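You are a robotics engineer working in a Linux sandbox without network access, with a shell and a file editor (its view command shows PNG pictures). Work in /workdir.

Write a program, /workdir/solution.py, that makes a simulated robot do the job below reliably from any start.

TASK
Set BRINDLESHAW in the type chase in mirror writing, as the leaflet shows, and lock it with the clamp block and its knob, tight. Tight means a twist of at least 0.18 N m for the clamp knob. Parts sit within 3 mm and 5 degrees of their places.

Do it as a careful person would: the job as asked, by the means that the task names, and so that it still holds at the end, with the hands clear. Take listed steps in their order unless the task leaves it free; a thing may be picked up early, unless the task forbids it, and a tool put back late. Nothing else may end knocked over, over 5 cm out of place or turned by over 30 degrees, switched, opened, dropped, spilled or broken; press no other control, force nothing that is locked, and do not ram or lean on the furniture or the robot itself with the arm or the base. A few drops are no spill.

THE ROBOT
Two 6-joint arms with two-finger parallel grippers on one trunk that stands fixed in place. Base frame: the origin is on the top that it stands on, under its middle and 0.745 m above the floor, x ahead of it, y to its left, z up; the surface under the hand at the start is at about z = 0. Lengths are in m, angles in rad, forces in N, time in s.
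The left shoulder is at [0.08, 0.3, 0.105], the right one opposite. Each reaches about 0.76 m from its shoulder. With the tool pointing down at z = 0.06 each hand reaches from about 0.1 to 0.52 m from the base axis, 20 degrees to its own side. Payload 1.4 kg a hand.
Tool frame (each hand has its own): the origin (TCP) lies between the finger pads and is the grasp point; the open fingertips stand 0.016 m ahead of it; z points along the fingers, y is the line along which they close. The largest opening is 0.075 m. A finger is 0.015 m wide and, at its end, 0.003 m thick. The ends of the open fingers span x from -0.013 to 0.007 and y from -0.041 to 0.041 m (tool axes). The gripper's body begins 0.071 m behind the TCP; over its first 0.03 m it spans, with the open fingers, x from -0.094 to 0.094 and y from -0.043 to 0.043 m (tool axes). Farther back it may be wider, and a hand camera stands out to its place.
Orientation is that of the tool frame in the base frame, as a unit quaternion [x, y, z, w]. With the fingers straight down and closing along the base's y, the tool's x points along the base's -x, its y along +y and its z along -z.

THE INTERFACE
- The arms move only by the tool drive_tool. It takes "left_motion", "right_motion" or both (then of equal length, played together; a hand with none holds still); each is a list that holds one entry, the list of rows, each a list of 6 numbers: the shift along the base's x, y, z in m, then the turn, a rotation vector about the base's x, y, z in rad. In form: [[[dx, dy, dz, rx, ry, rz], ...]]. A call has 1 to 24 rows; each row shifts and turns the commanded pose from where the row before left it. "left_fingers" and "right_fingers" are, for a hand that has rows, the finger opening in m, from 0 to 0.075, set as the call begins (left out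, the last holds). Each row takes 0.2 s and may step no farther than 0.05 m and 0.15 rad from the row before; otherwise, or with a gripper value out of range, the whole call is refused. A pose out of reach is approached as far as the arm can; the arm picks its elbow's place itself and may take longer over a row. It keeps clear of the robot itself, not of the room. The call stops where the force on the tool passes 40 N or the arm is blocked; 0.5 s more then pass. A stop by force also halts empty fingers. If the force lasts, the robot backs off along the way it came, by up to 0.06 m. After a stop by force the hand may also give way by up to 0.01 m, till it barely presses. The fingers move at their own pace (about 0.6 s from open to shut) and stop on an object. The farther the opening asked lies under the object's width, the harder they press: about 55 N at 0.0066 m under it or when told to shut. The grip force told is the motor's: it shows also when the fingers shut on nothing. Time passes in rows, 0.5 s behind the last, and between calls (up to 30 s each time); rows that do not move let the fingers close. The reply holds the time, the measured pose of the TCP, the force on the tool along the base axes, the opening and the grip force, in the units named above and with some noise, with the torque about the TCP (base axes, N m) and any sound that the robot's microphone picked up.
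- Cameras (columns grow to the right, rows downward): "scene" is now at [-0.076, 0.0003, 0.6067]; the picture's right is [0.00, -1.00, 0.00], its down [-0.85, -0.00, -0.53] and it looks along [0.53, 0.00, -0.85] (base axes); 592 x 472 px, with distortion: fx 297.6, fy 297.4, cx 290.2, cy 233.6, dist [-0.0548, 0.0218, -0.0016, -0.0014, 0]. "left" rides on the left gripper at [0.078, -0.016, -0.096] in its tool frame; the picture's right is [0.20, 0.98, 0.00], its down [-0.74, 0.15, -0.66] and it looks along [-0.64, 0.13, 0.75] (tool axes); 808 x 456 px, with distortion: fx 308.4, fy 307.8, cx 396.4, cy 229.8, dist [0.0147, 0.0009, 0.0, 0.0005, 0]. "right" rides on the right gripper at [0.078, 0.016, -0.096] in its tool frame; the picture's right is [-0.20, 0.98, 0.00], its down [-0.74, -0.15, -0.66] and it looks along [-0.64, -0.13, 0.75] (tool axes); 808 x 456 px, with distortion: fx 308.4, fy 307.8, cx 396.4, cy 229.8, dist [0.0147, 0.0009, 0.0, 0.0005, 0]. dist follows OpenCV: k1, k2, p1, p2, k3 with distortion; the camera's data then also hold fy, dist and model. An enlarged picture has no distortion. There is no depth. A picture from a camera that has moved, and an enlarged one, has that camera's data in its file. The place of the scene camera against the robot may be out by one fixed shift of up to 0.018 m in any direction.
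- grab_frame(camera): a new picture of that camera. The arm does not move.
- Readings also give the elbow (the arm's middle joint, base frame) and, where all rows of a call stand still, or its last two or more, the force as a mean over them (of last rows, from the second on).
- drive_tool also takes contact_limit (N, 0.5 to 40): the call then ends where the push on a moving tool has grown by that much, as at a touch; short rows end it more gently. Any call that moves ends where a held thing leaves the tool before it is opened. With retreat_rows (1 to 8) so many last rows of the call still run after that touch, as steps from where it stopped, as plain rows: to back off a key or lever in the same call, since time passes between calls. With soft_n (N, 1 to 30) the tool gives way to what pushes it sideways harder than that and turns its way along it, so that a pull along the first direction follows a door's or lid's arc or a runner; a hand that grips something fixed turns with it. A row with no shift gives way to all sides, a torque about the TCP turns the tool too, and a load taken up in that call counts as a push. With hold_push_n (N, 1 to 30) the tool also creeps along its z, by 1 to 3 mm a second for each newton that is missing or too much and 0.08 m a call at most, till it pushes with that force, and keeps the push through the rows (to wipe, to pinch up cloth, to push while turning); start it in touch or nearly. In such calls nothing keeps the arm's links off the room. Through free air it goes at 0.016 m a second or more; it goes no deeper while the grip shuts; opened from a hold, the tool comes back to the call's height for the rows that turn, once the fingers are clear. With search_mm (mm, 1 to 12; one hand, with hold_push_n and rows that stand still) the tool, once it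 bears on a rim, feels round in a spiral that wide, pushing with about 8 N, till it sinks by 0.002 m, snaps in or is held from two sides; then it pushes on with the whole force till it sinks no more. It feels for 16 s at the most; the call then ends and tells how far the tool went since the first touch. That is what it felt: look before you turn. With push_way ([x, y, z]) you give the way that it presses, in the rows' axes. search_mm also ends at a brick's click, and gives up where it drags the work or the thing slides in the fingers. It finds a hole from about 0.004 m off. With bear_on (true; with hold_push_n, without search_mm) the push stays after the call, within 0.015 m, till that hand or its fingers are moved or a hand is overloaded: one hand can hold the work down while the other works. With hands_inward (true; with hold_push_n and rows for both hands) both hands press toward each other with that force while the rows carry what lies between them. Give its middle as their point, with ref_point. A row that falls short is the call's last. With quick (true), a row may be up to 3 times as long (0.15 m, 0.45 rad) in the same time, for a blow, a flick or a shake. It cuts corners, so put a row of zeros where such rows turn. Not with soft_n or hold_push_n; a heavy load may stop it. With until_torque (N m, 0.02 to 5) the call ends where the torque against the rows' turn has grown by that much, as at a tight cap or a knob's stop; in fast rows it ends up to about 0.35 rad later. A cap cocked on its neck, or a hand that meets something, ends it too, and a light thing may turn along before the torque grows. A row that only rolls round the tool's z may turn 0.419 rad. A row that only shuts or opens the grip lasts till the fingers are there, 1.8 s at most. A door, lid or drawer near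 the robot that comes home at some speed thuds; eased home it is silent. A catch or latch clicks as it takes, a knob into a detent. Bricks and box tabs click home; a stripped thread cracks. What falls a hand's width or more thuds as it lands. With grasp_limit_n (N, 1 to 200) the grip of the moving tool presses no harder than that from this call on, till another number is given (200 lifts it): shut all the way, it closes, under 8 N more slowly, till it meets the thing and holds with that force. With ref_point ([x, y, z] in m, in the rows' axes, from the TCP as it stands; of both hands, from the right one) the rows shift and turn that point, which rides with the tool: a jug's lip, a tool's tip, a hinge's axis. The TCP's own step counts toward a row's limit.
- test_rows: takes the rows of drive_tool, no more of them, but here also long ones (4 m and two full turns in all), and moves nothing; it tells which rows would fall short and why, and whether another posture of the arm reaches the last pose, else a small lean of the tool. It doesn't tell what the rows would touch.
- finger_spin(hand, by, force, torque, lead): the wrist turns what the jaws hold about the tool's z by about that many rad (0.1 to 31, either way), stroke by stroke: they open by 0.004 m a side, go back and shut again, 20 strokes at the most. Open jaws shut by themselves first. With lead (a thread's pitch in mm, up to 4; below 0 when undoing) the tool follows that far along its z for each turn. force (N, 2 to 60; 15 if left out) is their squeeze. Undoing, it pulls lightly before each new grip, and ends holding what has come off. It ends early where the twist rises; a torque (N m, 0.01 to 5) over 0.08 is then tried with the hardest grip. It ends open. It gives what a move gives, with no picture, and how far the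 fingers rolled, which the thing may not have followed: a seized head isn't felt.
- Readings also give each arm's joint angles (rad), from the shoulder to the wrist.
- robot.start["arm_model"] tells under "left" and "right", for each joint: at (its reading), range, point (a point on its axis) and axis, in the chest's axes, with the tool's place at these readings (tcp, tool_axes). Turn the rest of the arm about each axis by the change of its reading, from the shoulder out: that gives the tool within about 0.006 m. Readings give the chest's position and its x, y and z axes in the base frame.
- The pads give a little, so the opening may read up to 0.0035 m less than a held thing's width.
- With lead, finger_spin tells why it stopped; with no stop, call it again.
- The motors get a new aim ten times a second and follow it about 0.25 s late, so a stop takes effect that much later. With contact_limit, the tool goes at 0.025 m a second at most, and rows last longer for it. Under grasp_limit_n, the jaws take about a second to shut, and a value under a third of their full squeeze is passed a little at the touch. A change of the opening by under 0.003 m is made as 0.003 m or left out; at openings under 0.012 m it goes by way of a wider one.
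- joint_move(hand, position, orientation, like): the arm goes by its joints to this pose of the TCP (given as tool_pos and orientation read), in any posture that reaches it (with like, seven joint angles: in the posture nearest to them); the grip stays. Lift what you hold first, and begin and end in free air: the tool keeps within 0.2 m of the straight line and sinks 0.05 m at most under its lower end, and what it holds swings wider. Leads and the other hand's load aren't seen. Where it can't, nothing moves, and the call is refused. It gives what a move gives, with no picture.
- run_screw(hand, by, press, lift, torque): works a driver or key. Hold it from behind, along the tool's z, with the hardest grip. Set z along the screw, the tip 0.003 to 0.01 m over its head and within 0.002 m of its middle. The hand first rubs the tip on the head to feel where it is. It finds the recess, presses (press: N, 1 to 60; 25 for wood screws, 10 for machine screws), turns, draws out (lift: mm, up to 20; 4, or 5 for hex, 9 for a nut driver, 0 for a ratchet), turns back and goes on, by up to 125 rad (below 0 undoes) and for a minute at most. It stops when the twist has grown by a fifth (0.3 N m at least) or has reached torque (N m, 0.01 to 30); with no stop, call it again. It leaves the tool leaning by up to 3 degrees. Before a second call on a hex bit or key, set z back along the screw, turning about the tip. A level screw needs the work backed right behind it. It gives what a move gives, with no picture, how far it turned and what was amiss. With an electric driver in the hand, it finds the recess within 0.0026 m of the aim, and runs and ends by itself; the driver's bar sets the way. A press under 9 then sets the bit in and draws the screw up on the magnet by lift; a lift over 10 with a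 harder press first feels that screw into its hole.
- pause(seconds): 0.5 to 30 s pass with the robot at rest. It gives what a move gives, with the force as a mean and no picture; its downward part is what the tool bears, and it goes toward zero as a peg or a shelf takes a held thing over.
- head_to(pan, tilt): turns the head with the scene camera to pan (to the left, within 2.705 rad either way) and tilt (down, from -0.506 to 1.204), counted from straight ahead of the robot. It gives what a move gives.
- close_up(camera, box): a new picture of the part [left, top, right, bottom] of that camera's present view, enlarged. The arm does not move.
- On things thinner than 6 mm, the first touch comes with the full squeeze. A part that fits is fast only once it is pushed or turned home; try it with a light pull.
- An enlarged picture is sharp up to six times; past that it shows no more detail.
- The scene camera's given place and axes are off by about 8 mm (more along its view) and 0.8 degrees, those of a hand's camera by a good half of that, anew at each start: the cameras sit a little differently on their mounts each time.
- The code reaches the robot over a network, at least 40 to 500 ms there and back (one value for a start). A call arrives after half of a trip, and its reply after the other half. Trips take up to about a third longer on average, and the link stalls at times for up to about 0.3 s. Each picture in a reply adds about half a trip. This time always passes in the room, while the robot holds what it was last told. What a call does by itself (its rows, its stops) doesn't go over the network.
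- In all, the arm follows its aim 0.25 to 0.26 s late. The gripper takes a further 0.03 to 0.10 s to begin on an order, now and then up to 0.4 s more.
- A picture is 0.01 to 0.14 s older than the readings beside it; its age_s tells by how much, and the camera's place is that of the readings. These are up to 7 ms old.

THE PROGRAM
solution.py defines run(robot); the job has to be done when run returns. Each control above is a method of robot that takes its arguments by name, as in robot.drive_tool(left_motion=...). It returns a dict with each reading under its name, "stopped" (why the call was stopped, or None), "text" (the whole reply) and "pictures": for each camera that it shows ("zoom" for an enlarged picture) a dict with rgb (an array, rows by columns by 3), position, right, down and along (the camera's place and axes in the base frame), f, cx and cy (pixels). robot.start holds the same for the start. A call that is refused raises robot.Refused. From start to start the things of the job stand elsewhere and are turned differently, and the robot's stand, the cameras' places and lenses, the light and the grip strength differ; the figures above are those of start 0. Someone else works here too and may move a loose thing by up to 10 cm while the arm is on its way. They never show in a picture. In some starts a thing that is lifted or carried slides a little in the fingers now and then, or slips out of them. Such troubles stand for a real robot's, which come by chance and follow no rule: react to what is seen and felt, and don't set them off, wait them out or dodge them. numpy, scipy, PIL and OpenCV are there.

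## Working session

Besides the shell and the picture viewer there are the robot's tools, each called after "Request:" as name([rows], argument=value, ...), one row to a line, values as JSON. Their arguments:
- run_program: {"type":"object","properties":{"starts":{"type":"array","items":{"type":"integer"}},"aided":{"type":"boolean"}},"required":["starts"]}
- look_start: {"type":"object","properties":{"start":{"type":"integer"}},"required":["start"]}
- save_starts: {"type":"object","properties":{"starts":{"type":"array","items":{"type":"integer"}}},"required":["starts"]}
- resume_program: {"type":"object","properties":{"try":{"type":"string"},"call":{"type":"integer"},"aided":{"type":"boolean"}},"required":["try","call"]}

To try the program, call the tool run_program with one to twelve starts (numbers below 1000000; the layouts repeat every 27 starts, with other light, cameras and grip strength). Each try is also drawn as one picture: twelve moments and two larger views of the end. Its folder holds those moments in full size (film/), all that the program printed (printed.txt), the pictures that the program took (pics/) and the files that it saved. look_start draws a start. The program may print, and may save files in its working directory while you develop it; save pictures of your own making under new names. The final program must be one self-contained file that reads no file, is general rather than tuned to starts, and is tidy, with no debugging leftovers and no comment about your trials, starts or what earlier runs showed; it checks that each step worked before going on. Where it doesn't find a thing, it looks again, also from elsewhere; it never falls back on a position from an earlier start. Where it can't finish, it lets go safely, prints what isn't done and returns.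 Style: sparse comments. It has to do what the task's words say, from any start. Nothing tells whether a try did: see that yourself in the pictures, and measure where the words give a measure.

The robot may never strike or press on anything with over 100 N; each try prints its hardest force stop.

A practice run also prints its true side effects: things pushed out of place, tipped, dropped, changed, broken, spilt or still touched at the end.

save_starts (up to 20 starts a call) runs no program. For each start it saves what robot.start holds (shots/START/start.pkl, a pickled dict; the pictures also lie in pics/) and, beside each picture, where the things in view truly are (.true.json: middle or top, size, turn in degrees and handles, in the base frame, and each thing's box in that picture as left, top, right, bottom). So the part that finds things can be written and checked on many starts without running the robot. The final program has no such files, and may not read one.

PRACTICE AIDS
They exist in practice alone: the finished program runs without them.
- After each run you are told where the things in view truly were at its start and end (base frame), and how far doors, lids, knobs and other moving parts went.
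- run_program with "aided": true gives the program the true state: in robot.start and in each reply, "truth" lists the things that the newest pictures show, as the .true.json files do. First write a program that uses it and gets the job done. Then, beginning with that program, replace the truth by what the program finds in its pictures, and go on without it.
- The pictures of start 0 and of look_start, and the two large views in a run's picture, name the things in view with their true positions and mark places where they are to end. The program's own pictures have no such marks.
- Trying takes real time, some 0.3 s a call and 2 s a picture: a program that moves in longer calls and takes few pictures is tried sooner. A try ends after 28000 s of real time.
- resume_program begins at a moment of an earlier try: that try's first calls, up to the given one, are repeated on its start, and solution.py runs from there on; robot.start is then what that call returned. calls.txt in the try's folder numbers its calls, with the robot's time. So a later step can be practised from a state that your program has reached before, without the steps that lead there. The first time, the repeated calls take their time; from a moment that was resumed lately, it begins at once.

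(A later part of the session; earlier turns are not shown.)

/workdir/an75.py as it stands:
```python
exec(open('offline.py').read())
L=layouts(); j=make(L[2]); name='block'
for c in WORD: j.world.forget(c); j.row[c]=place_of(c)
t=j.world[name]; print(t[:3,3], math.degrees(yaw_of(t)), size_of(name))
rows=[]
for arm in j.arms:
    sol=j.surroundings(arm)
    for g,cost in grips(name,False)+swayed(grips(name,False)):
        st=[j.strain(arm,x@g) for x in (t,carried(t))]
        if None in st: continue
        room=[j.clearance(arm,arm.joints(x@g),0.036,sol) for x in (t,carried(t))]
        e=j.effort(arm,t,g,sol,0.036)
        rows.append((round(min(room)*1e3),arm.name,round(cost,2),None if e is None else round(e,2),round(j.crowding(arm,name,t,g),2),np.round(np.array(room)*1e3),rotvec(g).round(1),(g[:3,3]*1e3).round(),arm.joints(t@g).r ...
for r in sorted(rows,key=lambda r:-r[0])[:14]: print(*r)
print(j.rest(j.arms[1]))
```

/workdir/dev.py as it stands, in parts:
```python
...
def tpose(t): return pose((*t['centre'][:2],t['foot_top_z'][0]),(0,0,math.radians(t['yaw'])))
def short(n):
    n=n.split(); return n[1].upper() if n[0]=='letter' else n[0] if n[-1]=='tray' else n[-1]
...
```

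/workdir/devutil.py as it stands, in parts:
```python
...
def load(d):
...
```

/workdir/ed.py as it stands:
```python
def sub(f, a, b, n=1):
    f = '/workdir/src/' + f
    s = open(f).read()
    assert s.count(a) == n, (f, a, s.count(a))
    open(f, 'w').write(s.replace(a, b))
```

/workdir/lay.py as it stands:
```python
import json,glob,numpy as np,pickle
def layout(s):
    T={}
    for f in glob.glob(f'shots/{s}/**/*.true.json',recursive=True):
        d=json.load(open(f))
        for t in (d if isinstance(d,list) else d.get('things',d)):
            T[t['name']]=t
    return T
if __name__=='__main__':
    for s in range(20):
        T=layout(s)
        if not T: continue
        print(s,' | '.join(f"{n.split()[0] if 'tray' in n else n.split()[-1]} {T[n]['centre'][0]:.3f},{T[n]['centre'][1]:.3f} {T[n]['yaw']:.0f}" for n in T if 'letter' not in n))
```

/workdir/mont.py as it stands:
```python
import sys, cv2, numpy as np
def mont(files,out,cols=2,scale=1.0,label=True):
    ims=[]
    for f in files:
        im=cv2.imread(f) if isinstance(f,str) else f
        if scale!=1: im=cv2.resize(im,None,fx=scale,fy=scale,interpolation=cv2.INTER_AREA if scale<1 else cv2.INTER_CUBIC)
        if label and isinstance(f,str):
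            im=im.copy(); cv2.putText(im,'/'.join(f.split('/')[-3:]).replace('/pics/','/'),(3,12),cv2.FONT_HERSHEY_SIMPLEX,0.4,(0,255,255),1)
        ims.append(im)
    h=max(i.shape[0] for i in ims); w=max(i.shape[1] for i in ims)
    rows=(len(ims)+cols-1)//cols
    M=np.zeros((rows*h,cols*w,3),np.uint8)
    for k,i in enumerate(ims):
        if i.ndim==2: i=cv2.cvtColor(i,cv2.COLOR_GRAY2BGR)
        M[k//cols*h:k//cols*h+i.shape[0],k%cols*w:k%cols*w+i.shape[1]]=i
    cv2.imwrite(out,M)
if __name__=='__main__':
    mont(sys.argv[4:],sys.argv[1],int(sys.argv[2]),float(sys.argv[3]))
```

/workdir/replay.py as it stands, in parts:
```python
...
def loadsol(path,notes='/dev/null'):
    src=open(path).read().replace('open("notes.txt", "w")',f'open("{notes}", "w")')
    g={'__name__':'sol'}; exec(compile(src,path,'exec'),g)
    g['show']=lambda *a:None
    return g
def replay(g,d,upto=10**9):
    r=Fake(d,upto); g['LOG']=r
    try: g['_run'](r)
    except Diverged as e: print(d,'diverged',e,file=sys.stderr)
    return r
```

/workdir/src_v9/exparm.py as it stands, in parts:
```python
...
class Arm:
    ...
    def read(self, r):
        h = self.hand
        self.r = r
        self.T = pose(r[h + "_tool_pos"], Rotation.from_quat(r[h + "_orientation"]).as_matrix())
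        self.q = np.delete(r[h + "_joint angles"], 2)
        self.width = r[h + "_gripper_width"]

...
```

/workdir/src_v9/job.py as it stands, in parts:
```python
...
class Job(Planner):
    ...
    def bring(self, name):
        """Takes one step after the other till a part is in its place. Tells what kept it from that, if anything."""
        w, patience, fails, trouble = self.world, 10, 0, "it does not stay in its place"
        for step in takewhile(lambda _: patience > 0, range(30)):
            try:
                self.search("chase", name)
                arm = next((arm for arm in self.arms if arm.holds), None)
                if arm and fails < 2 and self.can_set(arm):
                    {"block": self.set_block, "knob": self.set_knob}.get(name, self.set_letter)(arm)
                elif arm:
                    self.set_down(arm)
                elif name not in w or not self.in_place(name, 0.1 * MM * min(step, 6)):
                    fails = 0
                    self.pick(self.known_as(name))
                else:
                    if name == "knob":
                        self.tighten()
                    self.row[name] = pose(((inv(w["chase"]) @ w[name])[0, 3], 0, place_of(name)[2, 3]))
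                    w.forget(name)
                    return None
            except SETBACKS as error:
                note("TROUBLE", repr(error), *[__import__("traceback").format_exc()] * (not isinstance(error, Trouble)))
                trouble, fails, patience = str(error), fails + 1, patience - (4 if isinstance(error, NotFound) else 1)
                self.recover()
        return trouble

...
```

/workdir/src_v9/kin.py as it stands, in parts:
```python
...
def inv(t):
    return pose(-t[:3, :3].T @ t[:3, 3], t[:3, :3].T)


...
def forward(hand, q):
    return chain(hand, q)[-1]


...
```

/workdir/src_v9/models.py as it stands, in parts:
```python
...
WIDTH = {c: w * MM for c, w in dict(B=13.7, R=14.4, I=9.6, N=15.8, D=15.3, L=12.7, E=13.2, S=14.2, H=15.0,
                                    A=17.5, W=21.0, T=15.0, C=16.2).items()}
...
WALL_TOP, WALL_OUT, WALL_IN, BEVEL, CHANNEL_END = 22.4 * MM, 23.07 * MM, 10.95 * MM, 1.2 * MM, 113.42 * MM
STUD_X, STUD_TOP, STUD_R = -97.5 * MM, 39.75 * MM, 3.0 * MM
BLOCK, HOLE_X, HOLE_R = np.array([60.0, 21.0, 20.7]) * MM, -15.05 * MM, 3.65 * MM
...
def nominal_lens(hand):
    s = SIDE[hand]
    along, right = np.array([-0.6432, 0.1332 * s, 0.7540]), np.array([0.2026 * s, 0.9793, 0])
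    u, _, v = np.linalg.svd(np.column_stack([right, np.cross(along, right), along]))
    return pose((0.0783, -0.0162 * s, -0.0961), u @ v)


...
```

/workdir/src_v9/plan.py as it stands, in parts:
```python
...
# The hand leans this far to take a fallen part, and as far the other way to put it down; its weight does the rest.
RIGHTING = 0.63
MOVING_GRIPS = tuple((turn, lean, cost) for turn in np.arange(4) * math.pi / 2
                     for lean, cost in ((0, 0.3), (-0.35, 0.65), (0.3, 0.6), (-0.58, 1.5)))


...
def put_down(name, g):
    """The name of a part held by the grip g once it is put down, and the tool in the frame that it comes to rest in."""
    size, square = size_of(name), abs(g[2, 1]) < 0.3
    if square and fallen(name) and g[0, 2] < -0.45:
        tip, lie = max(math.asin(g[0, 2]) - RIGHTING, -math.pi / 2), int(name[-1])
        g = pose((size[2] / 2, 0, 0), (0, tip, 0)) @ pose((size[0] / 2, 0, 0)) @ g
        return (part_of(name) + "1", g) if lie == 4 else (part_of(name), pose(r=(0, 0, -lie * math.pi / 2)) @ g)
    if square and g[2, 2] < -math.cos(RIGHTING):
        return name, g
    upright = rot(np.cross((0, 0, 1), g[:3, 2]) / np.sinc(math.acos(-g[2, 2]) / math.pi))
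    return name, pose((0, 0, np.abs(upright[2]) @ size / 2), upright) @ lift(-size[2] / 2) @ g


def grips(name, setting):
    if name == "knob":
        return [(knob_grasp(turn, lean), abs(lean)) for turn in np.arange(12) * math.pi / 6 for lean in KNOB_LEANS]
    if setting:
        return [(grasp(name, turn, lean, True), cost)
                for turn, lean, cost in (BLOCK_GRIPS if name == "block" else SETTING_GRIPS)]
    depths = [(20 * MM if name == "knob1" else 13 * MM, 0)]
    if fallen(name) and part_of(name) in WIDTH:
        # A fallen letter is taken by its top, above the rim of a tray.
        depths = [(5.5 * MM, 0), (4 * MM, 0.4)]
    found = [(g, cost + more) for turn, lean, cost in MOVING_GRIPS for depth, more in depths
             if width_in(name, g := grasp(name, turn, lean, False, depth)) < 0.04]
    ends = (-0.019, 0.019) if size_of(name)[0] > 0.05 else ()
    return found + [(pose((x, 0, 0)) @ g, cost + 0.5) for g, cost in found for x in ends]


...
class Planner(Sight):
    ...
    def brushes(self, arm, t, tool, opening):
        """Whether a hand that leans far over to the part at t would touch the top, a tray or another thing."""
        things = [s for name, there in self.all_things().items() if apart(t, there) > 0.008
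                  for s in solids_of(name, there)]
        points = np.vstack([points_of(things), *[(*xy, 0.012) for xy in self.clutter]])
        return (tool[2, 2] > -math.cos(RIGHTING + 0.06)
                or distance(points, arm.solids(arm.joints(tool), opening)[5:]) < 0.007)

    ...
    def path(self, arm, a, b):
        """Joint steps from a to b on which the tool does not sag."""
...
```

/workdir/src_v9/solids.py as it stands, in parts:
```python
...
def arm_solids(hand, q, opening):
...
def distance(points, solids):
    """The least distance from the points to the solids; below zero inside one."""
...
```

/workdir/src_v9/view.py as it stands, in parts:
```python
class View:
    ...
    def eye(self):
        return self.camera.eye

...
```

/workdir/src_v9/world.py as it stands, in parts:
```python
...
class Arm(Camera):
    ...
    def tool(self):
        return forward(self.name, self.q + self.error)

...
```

```bash
cd /workdir && python3 - <<'EOF'
from ed import sub
sub('plan.py', """RIGHTING = 0.63
MOVING_GRIPS = tuple((turn, lean, cost) for turn in np.arange(4) * math.pi / 2
                     for lean, cost in ((0, 0.3), (-0.35, 0.65), (0.3, 0.6), (-0.58, 1.5)))
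""", """RIGHTING, STEEPEST = 0.63, 0.7
MOVING_GRIPS = tuple((turn, lean, cost) for turn in np.arange(4) * math.pi / 2
                     for lean, cost in ((0, 0.3), (-0.35, 0.65), (0.3, 0.6), (-0.58, 1.5), (-0.66, 1.7)))
""")
sub('plan.py', "if square and g[2, 2] < -math.cos(RIGHTING):", "if square and g[2, 2] < -math.cos(STEEPEST):")
sub('plan.py', "return (tool[2, 2] > -math.cos(RIGHTING + 0.06)", "return (tool[2, 2] > -math.cos(STEEPEST)")
sub('plan.py', "ends = (-0.019, 0.019) if", "ends = (-0.022, 0.022) if")
sub('job.py', "self.world, 10, 0, ", "self.world, 14, 0, ")
sub('job.py', "patience > 0, range(30))", "patience > 0, range(40))")
EOF
python3 an75.py | head -5; awk '$1>=196 && $1<=232' runs/036_start127/notes.txt | grep -v "settle\|verify" | cut -c1-150; awk '$1>=615 && $1<=650' runs/036_start110/notes.txt | grep -v "settle\|verify" | cut -c1-150
```

```text
[ 0.139 -0.247  0.   ] 59.99999999999999 [0.06  0.021 0.021]
38 left 3.2 1.94 0.63 [38. 38.] [-2.8  0.1  1. ] [26. -3. 24.] [ 1.27  0.94  0.88  0.94  0.94 -0.8 ]
28 left 2.2 0.43 0.0 [28. 29.] [ 3. -0. -1.] [26.  0. 25.] [ 1.32  0.74  1.25  0.59  1.1  -0.67]
20 left 2.0 0.67 0.0 [20. 20.] [ 3.  -0.  -0.9] [26.  0. 25.] [ 1.33  0.8   1.13  0.72  1.16 -0.68]
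17 left 3.2 1.03 0.63 [17. 24.] [ 2.8  0.1 -1. ] [26.  3. 24.] [ 1.38  0.62  1.49  0.33  1.3  -0.57]
198 follow chase 0.78 0.52 367 [-1.8 -0.7 -0.4 -0.2  0.2 -0.0]
198    truth chase [ 1.3  1.1 -0.4  0.7] 
199 held D 1 0.83 77 [ 0.3 -0.1  0.4 -0.1 -0.1  0.2]
199 grip low, front 13.5 0.4
202 held D 1 0.86 75 [ 0.3 -0.3  0.6 -0.5  0.3 -0.2]
202 follow chase 0.78 0.85 276 [-1.7  0.5 -0.0  0.0  0.2  0.0]
202    truth chase [ 1.2  1.1 -0.4  0.7] 
202 IN CHASE [-4.6 -0.3 14.5] [0.2 0.1 1.3]
203 slide 6.3 1.0 [-0.7  1.2] [ 0.3 -0.4  0.5]
204 slide -0.0 1.8 [-0.1  0.5] [1.1 2.0 0.1]
207 held D 1 0.75 36 [0.3 0.1 0.5 0.4 0.2 0.1]
207 follow chase 0.0 0.0 0 [0.0 0.0 0.0 0.0 0.0 0.0]
207 SIDES ONLY 0.0
207 TROUBLE Trouble('the chase is not under the hand')
209 grip low, front 12.4 1.1
209 route right 0 1 0.017
212 follow chase 0.78 0.68 364 [-1.2  0.7 -0.3 -0.1 -0.0 -0.2]
212    truth chase [ 1.2  1.2 -0.4  0.7] 
213 held D 1 0.84 77 [-0.4  0.1 -0.9 -0.0 -0.5  0.1]
213 grip low, front 13.3 0.5
216 held D 1 0.86 75 [ 0.2 -0.2  0.4 -0.4  0.2 -0.1]
216 follow chase 0.75 0.95 296 [-0.8 -0.5 -0.0 -0.1 -0.0  0.1]
216    truth chase [ 1.2  1.1 -0.4  0.7] 
216 IN CHASE [-5.3 -0.7 15.7] [ 0.2 -1.3 -0.1]
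217 slide 5.5 1.0 [-0.1  1.8] [ 0.7 -0.9  0.5]
218 slide 0.5 1.8 [-0.0  0.9] [ 1.5  1.2 -0.4]
221 held D 1 0.77 45 [-0.1  0.1  0.1  0.4  0.2  0.2]
221 follow chase 0.0 0.0 0 [0.0 0.0 0.0 0.0 0.0 0.0]
221 SIDES ONLY 0.0
221 TROUBLE Trouble('the chase is not under the hand')
223 route right 1 69 0.017
228 held D 1 0.83 77 [ 0.1  0.1  0.0  0.3 -0.1 -0.4]
617 held W 1 0.84 99 [ 0.3 -0.4 -1.5  1.3 -0.5  0.1]
623    truth W [ 2.3 -4.8  0.2  1.8] 
623 direct W right 0.61 [0.0 2.8 0.0]
623 route left 0 31 0.025
625 route right 0 23 0.025
627    truth W [ 3.3 -3.9  0.2  1.5] 
629 follow W 0.07 0.09 108 [-2.6 -0.2 -1.3  0.2  0.4 -0.2]
629 TROUBLE Trouble('W is not under the hand')
632 direct W right 0.92 [0.0 2.8 0.0]
632 route right 0 1 0.025
634 follow W 0.06 0.06 117 [ 0.6 -1.6  0.6 -0.2 -0.1  0.0]
637 TROUBLE Trouble('W is not where it was')
642 NEW W
642    truth W [ 4.1 -1.2 -0.0  1.6] 
644 direct W right 1.2 [0.0 2.8 0.0]
644 route right 0 5 0.025
646    truth W [ 3.6 -1.4  0.0  1.4] 
648 follow W 0.81 0.78 119 [ 0.2  0.0  0.7  0.4 -1.0  0.0]
648    truth W [ 2.5 -1.5  0.0  1.5] 
649 at grasp [-1.8 -0.7 -1.3 -0.0 -0.4 -0.3] [-0.8 -0.7 -5.3  3.1 -1.1 -0.6]
650 gripped 0.02 49.1
```

```bash
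cd /workdir && python3 mont.py v/a.png 2 0.8 runs/036_start127/fit_0202_chase_[01].jpg runs/036_start127/fit_0207_chase_[01].jpg; sed -n 1,75p src/sight.py; cat src/view.py; grep -c "follow chase 0.0 0.0 0" runs/0[23]*/notes.txt | grep -v ":0"; awk '$1>=228 && $1<=275' runs/036_start127/notes.txt | grep -E "relay|direct|SET|follow chase" | cut -c1-150
```

```text
HALF_TURN = pose(r=(0, 0, math.pi))
TRAY_FLOOR = 4 * MM
SYMMETRIC = "IHSN"
SPOTTERS = {"chase": (spot_chase, 0.13), "block": (spot_block, 0.06), "knob": (spot_knob, 0.045)}
EVERYTHING = {*WIDTH, *SPOTTERS, "card"}
SPOT_ERROR = {"chase": (0.012, 0.005, 0.05), "card": (0.015, 0.015, 0.04), "block": (0.005, 0.004, 0.1),
              "knob": (0.004, 0.004, 0.08)}
# Height, middle, half length and half width of the stud, the channel, the walls and the base.
CHASE_LEVELS = ((STUD_TOP - 3 * MM, STUD_X, 5 * MM, 5 * MM), (FLOOR, 0, CHANNEL_END, 9 * MM),
                (WALL_TOP, 0, CHASE_END, WALL_OUT + 3 * MM), (FLOOR, 0, CHASE_END, CHASE_SIDE))
# Places that are lighter on a part than on the same part turned by half a turn.
LIGHT_MARKS = {"block": np.column_stack([ring(-HOLE_X, 1.5 * MM, 6), np.full(6, BLOCK[2])]),
               "chase": np.vstack([np.linspace((STUD_X, 0, 0.026), (STUD_X, 0, 0.038), 12),
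                                   np.linspace((-0.03, -0.029, FLOOR), (0.03, -0.029, FLOOR), 12)])}


def apart(a, b):
    return np.linalg.norm(a[:2, 3] - b[:2, 3])


def raised(t):
    """Whether a thing stands higher than a tray's floor, that is, in the chase."""
    return t[2, 3] > FLOOR / 2


def askew(t):
    return t[2, 2] < 0.96


def opposed(a, b):
    """Whether a would be nearer to b after half a turn about its own z."""
    return np.trace((inv(a) @ b)[:2, :2]) < 0


class Sight:
    """Finds and follows the things in the pictures of all three cameras."""

    def __init__(self, robot):
        self.robot, self.world = robot, World()
        self.head = Head(robot, self.world)
        self.arms = [Arm(robot, self.world, hand) for hand in SIDE]
        self.arms[0].other, self.arms[1].other = self.arms[::-1]
        self.row, self.last_seen, self.clutter, self.dropped = {}, {}, [], set()

    def missing(self, names):
        known = [*self.world.things(), *self.row, *(arm.holds for arm in self.arms if arm.holds)]
        return set(names) - {part_of(name) for name in known}

    def remember(self, name, t):
        self.last_seen[part_of(name)] = t @ lying(name) if fallen(name) else t

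    def known_as(self, part):
        return next((name for name in self.world.things() if part_of(name) == part), None)

    def parts_in_row(self):
        return {name: self.world["chase"] @ t for name, t in self.row.items()} if "chase" in self.world else {}

    def all_things(self):
        return {**self.world.things(), **self.parts_in_row()}

    def look(self, camera, at=None, size=0.0, card=True):
        view = camera.view(at, size)
        solids = MAST + [s for arm in self.arms for s in arm.solids()[:5 if arm is camera else None]]
        view.hide(grown(solids, 0.012) + (card_solids(self.world["card"]) if card and "card" in self.world else []))
        return view

    def hide_held(self, view):
        for arm in self.arms:
            if arm.holds:
                view.hide(grown(solids_of(arm.holds, arm.tool @ arm.in_hand), 1.5 * MM))

    def covers(self, name):
        """The solids that may cover a thing."""


class View:
    """A picture, seen from where its camera is believed to be."""

    def __init__(self, pic, camera):
        self.camera = camera
        self.rgb = np.asarray(pic["rgb"], np.float32)
        self.root = np.sqrt(self.rgb + 8)
        self.h, self.w = self.rgb.shape[:2]
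        self.f = np.array([pic["f"], pic.get("fy", pic["f"])])
        self.c = np.array([pic["cx"], pic["cy"]])
        self.dist = np.array(pic.get("dist", np.zeros(5)), float)
        self.hidden = np.zeros((self.h, self.w), np.float32)

    @property
    def eye(self):
        return self.camera.eye

    def pixels(self, p):
        z = np.maximum(p[..., 2], 1e-3)
        x, y = p[..., 0] / z, p[..., 1] / z
        k1, k2, p1, p2 = self.dist[:4]
        r = np.minimum(x * x + y * y, 4.0)
        g = 1 + k1 * r + k2 * r * r
        return np.stack([x * g + 2 * p1 * x * y + p2 * (r + 2 * x * x),
                         y * g + p1 * (r + 2 * y * y) + 2 * p2 * x * y], -1) * self.f + self.c

    def project(self, p):
        return self.pixels(apply(inv(self.eye), p))

    def on_level(self, uv, z):
        k = np.array([[self.f[0], 0, self.c[0]], [0, self.f[1], self.c[1]], [0, 0, 1]])
        xy = cv2.undistortPoints(np.asarray(uv, float).reshape(-1, 1, 2), k, self.dist).reshape(-1, 2)
        eye = self.eye
        d = np.column_stack([xy, np.ones(len(xy))]) @ eye[:3, :3].T
        return eye[:3, 3] + d * ((z - eye[2, 3]) / np.minimum(d[:, 2], -1e-3))[:, None]

    def inside(self, uv, margin=0.0):
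        u, v = uv[..., 0], uv[..., 1]
        return (u > margin) & (u < self.w - 1 - margin) & (v > margin) & (v < self.h - 1 - margin)

    def sample(self, uv, image):
        uv = np.clip(uv, -1e4, 1e4).astype(np.float32)
        return cv2.remap(image, uv[..., 0], uv[..., 1], cv2.INTER_LINEAR)

    def colours(self, points, blur=0.0):
        """The colours at a grid of points in the room, and which of them are in view."""
        uv = self.project(points)
        rgb = cv2.GaussianBlur(self.rgb, (0, 0), blur) if blur > 0.5 else self.rgb
        return self.sample(uv, rgb), self.inside(uv, 1) & (self.sample(uv, self.hidden) < 0.5)

    def hide(self, solids):
        uv = np.stack(np.meshgrid(np.arange(2, self.w, 5), np.arange(2, self.h, 5)), -1)
        hit = shadowed(self.on_level(uv, 0.02), self.eye[:3, 3], solids).reshape(uv.shape[:2])
        self.hidden = np.maximum(self.hidden, cv2.resize(hit.astype(np.float32), (self.w, self.h)))
runs/036_start127/notes.txt:2
234 direct D right 1.17 [3.1 0.0 0.0]
251 follow chase 0.74 0.48 368 [-1.8 -0.9 -0.1 -0.2  0.3  0.1]
256 follow chase 0.74 0.86 289 [-1.7  0.0 -0.1 -0.1  0.3 -0.0]
261 follow chase 0.59 0.56 101 [ 0.9  0.0 -0.1 -0.4 -0.1 -0.4]
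267 follow chase 0.77 0.71 602 [ 0.3  0.1  0.1 -0.0  0.1  0.1]
267 SET D [-1.8  0.3  0.8  0.6 -0.1 -0.1]
267 direct L right 1.27 [3.1 0.0 0.3]
```

View /workdir/v/a.png

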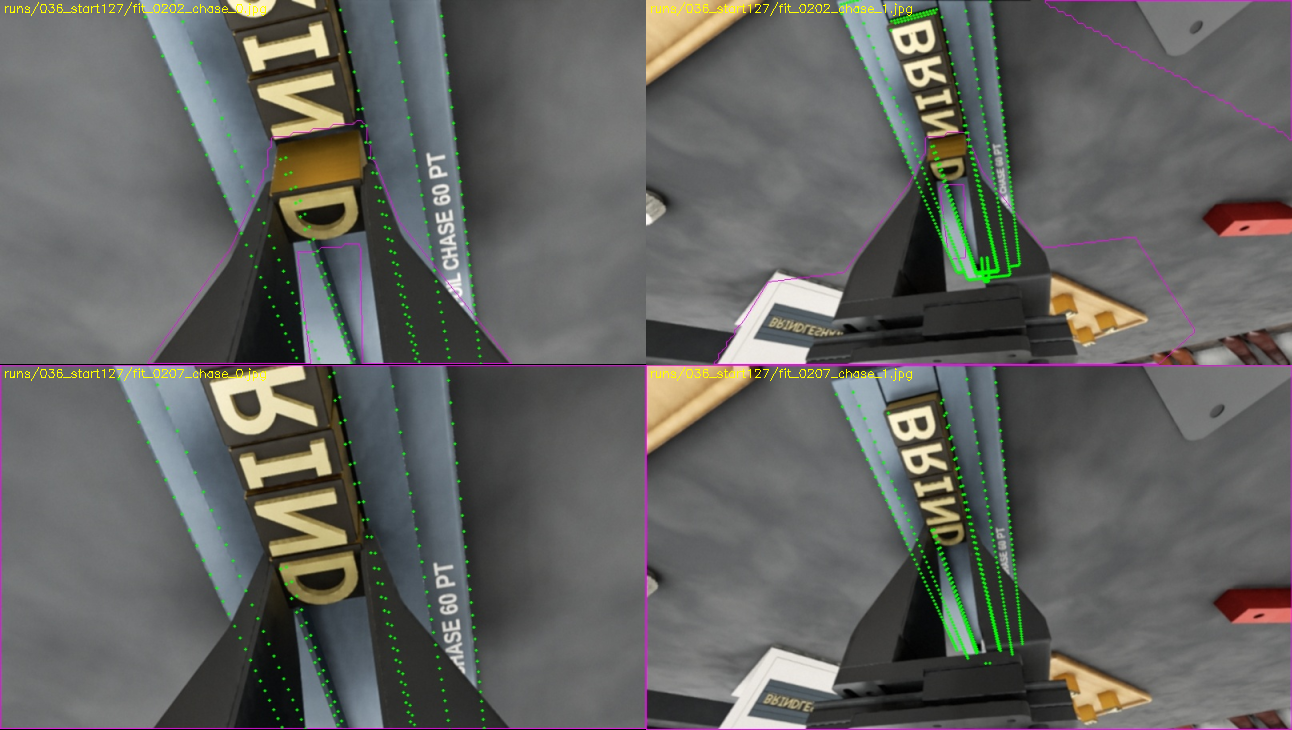

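```bash
cd /workdir && grep -n "def shadowed" -A 16 src/*.py; cat > an77.py <<'EOF'
exec(open('offline.py').read())
with open('runs/036_start127/log.pkl','rb') as f:
    while True:
        n,name,args,r=pickle.load(f)
        if n in (200,205) and 'right_joint angles' in r:
            q=np.delete(r['right_joint angles'],2); eye=(forward('right',q)@nominal_lens('right'))[:3,3]
            print(n,[round(1e3*distance(eye[None],[s])) for s in arm_solids('right',q,0.02)[:5]])
        if n>206: break
EOF
python3 an77.py
```

```text
src/track.py:13:def shadowed(points, eye, boxes):
src/track.py-14-    hit = np.zeros(len(points), bool)
src/track.py-15-    for frame, low, high in boxes:
src/track.py-16-        back = inv(frame)
src/track.py-17-        p = apply(back, points)
src/track.py-18-        d = apply(back, eye) - p
src/track.py-19-        d[np.abs(d) < 1e-9] = 1e-9
src/track.py-20-        a, b = (np.asarray(low) - p) / d, (np.asarray(high) - p) / d
src/track.py-21-        near, far = np.minimum(a, b).max(1), np.maximum(a, b).min(1)
src/track.py-22-        hit |= (near < far) & (far > 0) & (near < 1)
src/track.py-23-    return hit
src/track.py-24-
src/track.py-25-
src/track.py-26-def shifted(t, d, pivot):
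src/track.py-27-    """The pose t after a small shift and turn d, in its own axes and about pivot."""
src/track.py-28-    m = rot(d[3:])
src/track.py-29-    return t @ pose(d[:3] + pivot - m @ pivot, m)
200 [25, 34, 145, 167, 149]
205 [21, 26, 157, 176, 150]
```

```bash
cd /workdir && python3 - <<'EOF'
from ed import sub
sub('track.py', "hit |= (near < far) & (far > 0) & (near < 1)", "hit |= (near < far) & (far > 0) & (far < 1)")
EOF
./build.sh plan.py job.py && cp solution.py /tmp/s.py && cd /tmp && timeout 500 python3 - <<'EOF'
import sys; sys.path.insert(0,'/workdir')
from replay import *
g=loadsol('/tmp/s.py','/tmp/notes.txt'); replay(g,'/workdir/runs/036_start127',208)
EOF
tail -8 /tmp/notes.txt
```

```text
202 IN CHASE [-4.6 -0.3 14.5] [0.2 0.1 1.3]
203 slide 6.3 1.0 [-0.7  1.2] [ 0.3 -0.4  0.5]
204 slide -0.0 1.8 [-0.1  0.5] [1.1 2.0 0.1]
207 held D 1 0.75 36 [0.3 0.1 0.5 0.4 0.2 0.1]
207 follow chase 0.68 0.56 276 [ 0.7  0.5  0.0 -0.1 -0.1 -0.3]
207    truth chase [ 1.2  1.2 -0.4  0.7] 
207 IN CHASE [-0.4 -0.3  0.5] [-0.4 -0.1  0.5]
207 slide -0.0 1.8 [-0.3  0.5] [-0.4 -0.1  0.5]/workdir/runs/036_start127 diverged end
```

```bash
cd /workdir && cat an26.py; sed -n 1,40p src/models.py; cat start0/pics/000_scene.json | head -c 1500; ls start0/pics; python3 - <<'EOF'
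import json
for t in json.load(open('/workdir/shots/0/pics/000_scene.true.json'))[:30] if isinstance(json.load(open('/workdir/shots/0/pics/000_scene.true.json')),list) else [json.load(open('/workdir/shots/0/pics/000_scene.true.json'))]: print(str(t)[:420])
EOF
```

```text
# true places of the parts in the chase at the end of runs
import sys
exec(open('dev.py').read())
WORD="BRINDLESHAW"
def design(name):
    if name=='block': return STUD_X-HOLE_X
    if name=='knob': return STUD_X
    k=WORD.index(name); return CHANNEL_END-0.0003*(k+1)-sum(WIDTH[c] for c in WORD[:k])-WIDTH[name]/2
for d in sorted(glob.glob(sys.argv[1]+'*'),key=lambda s:int(s.split('start')[1])):
    T={}; Z={}
    for n,name,args,r in load(d):
        tr={short(t['name']):t for t in r.get('truth') or []}
        if 'chase' in tr: C=tpose(tr['chase'])
        for k,t in tr.items(): T[k]=tpose(t)
    C=T['chase']; s=''
    for p in [*WORD,'block','knob']:
        if p in T:
            t=inv(C)@T[p]; e=(t[0,3]-design(p))*1e3
            s+=f" {p[0]}{e:+.1f}" if abs(e)<9 and abs(t[1,3])<0.01 else f" {p[0]} -- "
            if abs(e)<9 and p!='knob' and abs(math.atan2(t[1,0],t[0,0]))>0.05: s+='(%.0f)'%math.degrees(math.atan2(t[1,0],t[0,0]))
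    print(d[-7:],s,'knob z %.0f'%(T['knob'][2,3]*1e3) if 'knob' in T else '')


# Part frames: origin under the middle, x along the line of type (away from the stud), z up.
DEPTH, SHOULDER, FACE = 21.0 * MM, 21.2 * MM, 23.6 * MM
WIDTH = {c: w * MM for c, w in dict(B=13.7, R=14.4, I=9.6, N=15.8, D=15.3, L=12.7, E=13.2, S=14.2, H=15.0,
                                    A=17.5, W=21.0, T=15.0, C=16.2).items()}
GLYPHS = {
    "B": "0,83 -18,78 -34,67 -43,52 -45,30 -42,21 -33,6 -47,-8 -53,-26 -53,-39 -44,-62 -31,-75 -16,-81 -4,-83 53,-83"
         " 53,83|-22,-18 -10,-10 27,-9 27,-57 -8,-57 -19,-51 -27,-36|-16,48 -4,57 27,57 27,17 -4,17 -15,25 -19,38",
    "R": "57,83 -6,83 -24,75 -39,62 -49,40 -49,26 -46,14 -34,-4 -16,-16 -57,-83 -27,-83 11,-19 31,-19 31,-83 57,-83"
         "|-18,47 -5,57 31,57 31,7 0,7 -14,13 -23,30",
    "I": "-33,83 -33,57 -13,57 -13,-57 -33,-57 -33,-83 33,-83 33,-57 13,-57 13,57 33,57 33,83",
    "N": "-63,83 -63,-83 -43,-83 37,30 37,-83 63,-83 63,83 43,83 -37,-30 -37,83",
    "D": "-20,73 -36,61 -47,47 -58,24 -61,0 -58,-24 -47,-47 -36,-61 -20,-73 -2,-81 16,-83 61,-83 61,83 16,83 -2,81"
         "|35,57 35,-57 6,-56 -10,-49 -26,-33 -35,-8 -35,8 -26,33 -10,49 6,56",
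    "L": "48,83 22,83 22,-57 -48,-57 -48,-83 48,-83",
    "E": "-51,83 -51,57 25,57 25,16 -36,16 -36,-10 25,-10 25,-57 -51,-57 -51,-83 51,-83 51,83",
    "S": "0,83 -16,81 -32,74 -53,56 -35,37 -18,52 0,57 18,52 28,40 28,30 17,17 -16,11 -33,3 -45,-6 -52,-19 -56,-36"
         " -52,-51 -42,-66 -31,-75 -16,-81 0,-83 16,-81 32,-74 53,-56 35,-37 18,-52 0,-57 -18,-52 -28,-40 -28,-30"
         " -17,-17 16,-11 33,-3 45,6 52,19 56,36 52,51 42,66 31,75 16,81",
    "H": "-59,83 -59,-83 -33,-83 -33,-13 33,-13 33,-83 59,-83 59,83 33,83 33,13 -33,13 -33,83",
    "A": "-14,83 -72,-83 -45,-83 -30,-41 30,-41 45,-83 72,-83 14,83|0,44 21,-15 -21,-15",
    "W": "90,83 63,83 38,-26 8,76 -8,76 -38,-26 -63,83 -90,83 -51,-83 -28,-83 0,11 28,-83 51,-83",
    "T": "-59,83 -59,57 -13,57 -13,-83 13,-83 13,57 59,57 59,83",
    "C": "-10,83 -36,78 -67,57 -53,36 -25,54 -9,57 9,53 22,44 34,29 40,10 40,-10 34,-29 22,-44 9,-53 -9,-57 -25,-54"
         " -53,-36 -67,-57 -36,-78 -10,-83 17,-78 41,-62 58,-41 66,-14 66,14 58,41 41,62 17,78",
}
CHASE_END, CHASE_SIDE, FLOOR = 124.5 * MM, 34.9 * MM, 12.4 * MM
WALL_TOP, WALL_OUT, WALL_IN, BEVEL, CHANNEL_END = 22.4 * MM, 23.07 * MM, 10.95 * MM, 1.2 * MM, 113.42 * MM
STUD_X, STUD_TOP, STUD_R = -97.5 * MM, 39.75 * MM, 3.0 * MM
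BLOCK, HOLE_X, HOLE_R = np.array([60.0, 21.0, 20.7]) * MM, -15.05 * MM, 3.65 * MM
BLOCK_SIDE = tuple((x * MM, z * MM) for x, z in ((-30, 0), (-30, 20.7), (30, 20.7), (30, 8.7), (26, 0)))
KNOB_R, KNOB_ROOT, KNOB_BORE, KNOB_TEETH = 14.5 * MM, 13.45 * MM, 3.43 * MM, 24
KNOB_NECK, NECK_R, KNOB_H, PITCH = 6.0 * MM, 8.5 * MM, 18.0 * MM, 1.0 * MM
KNOB_PROP = math.atan2(KNOB_NECK, KNOB_R - NECK_R)

ANY, DARKER, WARMER = (0, 0, 0), (-0.33, -0.34, -0.33), (0.8, 0, -0.6)
OFF_BLUE, OFF_RED, OFF_BRASS = (0.3, 0, -1.1), (-0.8, 0.4, 0), (-0.6, -0.2, 0.8)

# A fallen part is named with the number of its lie: on one of four sides, upside down, or still upright.
{"position": [-0.076, 0.0003, 0.6067], "right": [0.0033, -1.0, 0.0], "down": [-0.848, -0.0028, -0.53], "along": [0.53, 0.0017, -0.848], "f": 297.6, "cx": 290.2, "cy": 233.6, "fy": 297.4, "dist": [-0.0548, 0.0218, -0.0016, -0.0014, 0], "model": "radial", "age_s": 0.108}000_left.json
000_left.png
000_right.json
000_right.png
000_scene.json
000_scene.png
{'time_s': 0.0, 'things': [{'name': 'type chase', 'centre': [0.193, 0.12, 0.02], 'size': [0.249, 0.07, 0.04], 'yaw': -75.0, 'tilt': 0, 'foot_top_z': [0.0, 0.04], 'box': [179, 249, 297, 306]}, {'name': 'letter b type', 'centre': [0.209, -0.255, 0.016], 'size': [0.014, 0.021, 0.023], 'yaw': -101.0, 'tilt': 0, 'foot_top_z': [0.004, 0.027], 'box': [402, 260, 411, 273]}, {'name': 'letter r type', 'centre': [0.389, 0.195, 
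```

```bash
cd /workdir && python3 - <<'EOF'
import json
d=json.load(open('/workdir/shots/0/pics/000_scene.true.json'))
print(d.keys()); print({k for t in d['things'] for k in t})
print([(t['name'],t['size']) for t in d['things']])
EOF
cat > an78.py <<'EOF'
import sys
exec(open('dev.py').read())
WORD="BRINDLESHAW"
rows=[]
for d in sorted(glob.glob('runs/02[3-9]_*')+glob.glob('runs/03*_*')):
    if not os.path.exists(d+'/log.pkl'): continue
    T={}
    with open(d+'/log.pkl','rb') as f:
        while True:
            try: n,name,args,r=pickle.load(f)
            except Exception: break
            for t in r.get('truth') or []: T[short(t['name'])]=t
    if 'chase' not in T or 'knob' not in T or any(c not in T for c in WORD): continue
    C=tpose(T['chase']); P=np.array([(inv(C)@tpose(T[p]))[:2,3] for p in [*WORD,'block','knob']])*1e3
    if np.abs(P[:,1]).max()>5: continue
    rows.append(P[:,0])
rows=np.array(rows); print(len(rows))
packed=np.array([CHANNEL_END-sum(WIDTH[c] for c in WORD[:k])-WIDTH[c]/2 for k,c in enumerate(WORD)]+[STUD_X-HOLE_X,STUD_X])*1e3
e=rows-packed
np.set_printoptions(precision=1,suppress=True,linewidth=200)
print('mean',e.mean(0)); print('sd  ',e.std(0)); print('max ',e.max(0)); print('min ',e.min(0)); print('p85 ',np.percentile(e,85,axis=0))
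print('pitch mean',np.diff(-e[:,:11],axis=1).mean(0))
print('W-block', np.sort(e[:,10]-e[:,11]))
EOF
python3 an78.py
```

```text
dict_keys(['time_s', 'things'])
{'yaw', 'name', 'foot_top_z', 'box', 'centre', 'size', 'tilt'}
[('type chase', [0.249, 0.07, 0.04]), ('letter b type', [0.014, 0.021, 0.023]), ('letter r type', [0.014, 0.021, 0.023]), ('letter i type', [0.01, 0.021, 0.023]), ('letter n type', [0.016, 0.021, 0.023]), ('letter d type', [0.015, 0.021, 0.023]), ('letter l type', [0.013, 0.021, 0.023]), ('letter e type', [0.013, 0.021, 0.023]), ('letter s type', [0.014, 0.021, 0.023]), ('letter h type', [0.015, 0.021, 0.023]), ('letter a type', [0.018, 0.021, 0.023]), ('letter w type', [0.021, 0.021, 0.023]), ('clamp block', [0.06, 0.021, 0.021]), ('clamp knob', [0.029, 0.029, 0.018]), ('letter t type', [0.015, 0.021, 0.023]), ('left type tray', [0.23, 0.125, 0.011])]
33
mean [-0.7 -0.8 -0.9 -1.  -1.  -1.  -1.2 -1.3 -1.4 -1.4 -1.7  0.6  9.8]
sd   [ 0.4  0.5  0.5  0.4  0.5  0.5  0.6  0.6  0.7  0.7  0.7  0.5 50.7]
max  [  0.1  -0.1  -0.1  -0.4  -0.   -0.1  -0.1  -0.2  -0.   -0.6  -0.6   2.1 296.6]
min  [-1.6 -1.7 -1.7 -1.8 -2.1 -2.4 -3.1 -2.6 -3.1 -3.1 -3.9 -0.3 -0. ]
p85  [-0.5 -0.3 -0.4 -0.6 -0.4 -0.6 -0.8 -0.6 -1.  -0.8 -1.1  1.1  1.4]
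pitch mean [ 0.1  0.1  0.1 -0.   0.   0.2  0.   0.1  0.1  0.3]
W-block [-3.9 -3.7 -3.2 -3.2 -3.  -3.  -3.  -3.  -3.  -2.8 -2.8 -2.8 -2.7 -2.7 -2.5 -2.4 -2.4 -2.4 -2.3 -2.  -2.  -2.  -1.9 -1.9 -1.9 -1.8 -1.7 -1.7 -1.6 -1.5 -1.4 -1.3 -1. ]
```

View /workdir/start0/pics/000_scene.png

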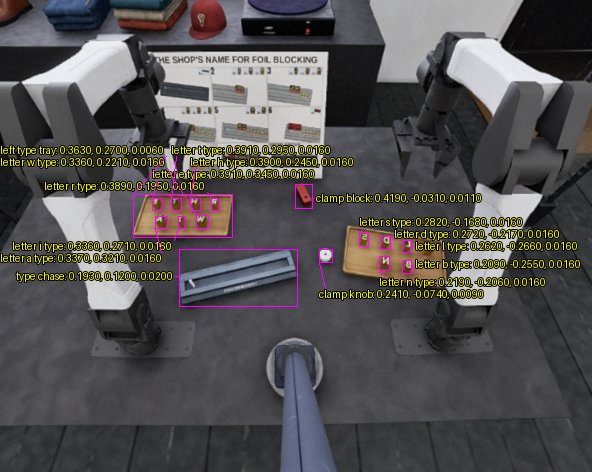

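```bash
cd /workdir && ls && cat build.sh && cat final.py && wc -l src/*.py
```

```text
an1.pkl
an1.py
an10.py
an11.py
an12.py
an13.py
an14.py
an15.py
an16.py
an17.py
an18.py
an19.py
an2.py
an20.py
an21.py
an22.py
an23.py
an24.py
an25.py
an26.py
an27.py
an28.py
an29.py
an3.py
an30.py
an31.py
an32.py
an33.py
an34.py
an35.py
an36.py
an37.py
an38.py
an39.py
an4.py
an40.py
an41.py
an42.py
an43.py
an44.py
an45.py
an46.py
an47.py
an48.py
an49.py
an5.py
an50.py
an51.py
an52.py
an53.py
an54.py
an55.py
an56.py
an57.py
an58.py
an59.py
an6.py
an60.py
an61.py
an62.py
an63.py
an64.py
an65.py
an66.py
an67.py
an68.py
an69.py
an7.py
an70.py
an71.py
an72.py
an73.py
an74.py
an75.py
an76.py
an77.py
an78.py
an8.py
an9.py
blocks.pkl
build.sh
calib0.py
calib1.py
calib2.py
calib3.py
calib4.py
calib5.py
calib6.py
calib7.py
calib8.py
cap
cap.py
cards.pkl
dev.py
devutil.py
ed.py
fallen.pkl
feas.py
final.py
lay.py
layouts.pkl
lint.py
mont.py
o0.txt
o1.txt
offline.py
pics
plot.py
replay.py
runs
shots
sol_dev020.py
sol_final_v8.py
sol_v2.py
solution.py
src
src_old
src_v1
src_v2
src_v3
src_v4
src_v5
src_v6
src_v7
src_v8
src_v9
start0
t1.py
tr.npy
v
#!/bin/sh
cd /workdir/src && cat kin.py view.py track.py models.py solids.py find.py world.py sight.py "$@" devlog.py > ../solution.py && cd .. && python3 -c "import ast;ast.parse(open('solution.py').read())"
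"""Builds the delivered file: the sources without the development notes."""
import re,ast,sys
src=''.join(open(f'/workdir/src/{f}.py').read() for f in 'kin view track models solids find world sight plan job'.split())
lines=src.split('\n')
tree=ast.parse(src); drop=set()
def dev(n): return isinstance(n,ast.Expr) and isinstance(n.value,ast.Call) and getattr(n.value.func,'id','') in ('note','show','check','devend')
for n in ast.walk(tree):
    if dev(n) or isinstance(n,ast.If) and not n.orelse and all(map(dev,n.body)):
        drop|=set(range(n.lineno-1,n.end_lineno))
out='\n'.join(l for k,l in enumerate(lines) if k not in drop)
ast.parse(out)
assert not re.search(r'\b(note|show|check|devend|state)\(|\bLOG\b|\* U\b',out)
open(sys.argv[1] if len(sys.argv)>1 else '/workdir/solution.py','w').write(out)
print(len(out.split('\n')),'lines; longest',max(map(len,out.split('\n'))))
   125 src/devlog.py
    28 src/droptest.py
    20 src/droptest2.py
    21 src/droptest3.py
    21 src/e1.py
    24 src/e10.py
    52 src/e11.py
    29 src/e12.py
    40 src/e13.py
    52 src/e14.py
    61 src/e2.py
    29 src/e3.py
    32 src/e4.py
   182 src/e5.py
    34 src/e6.py
    48 src/e7.py
    34 src/e8.py
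    52 src/e9.py
    60 src/exparm.py
   143 src/find.py
   574 src/job.py
    81 src/kin.py
   300 src/models.py
     2 src/parts.py
   280 src/plan.py
   335 src/sight.py
    70 src/solids.py
   142 src/track.py
    56 src/view.py
   319 src/world.py
  3246 total
```

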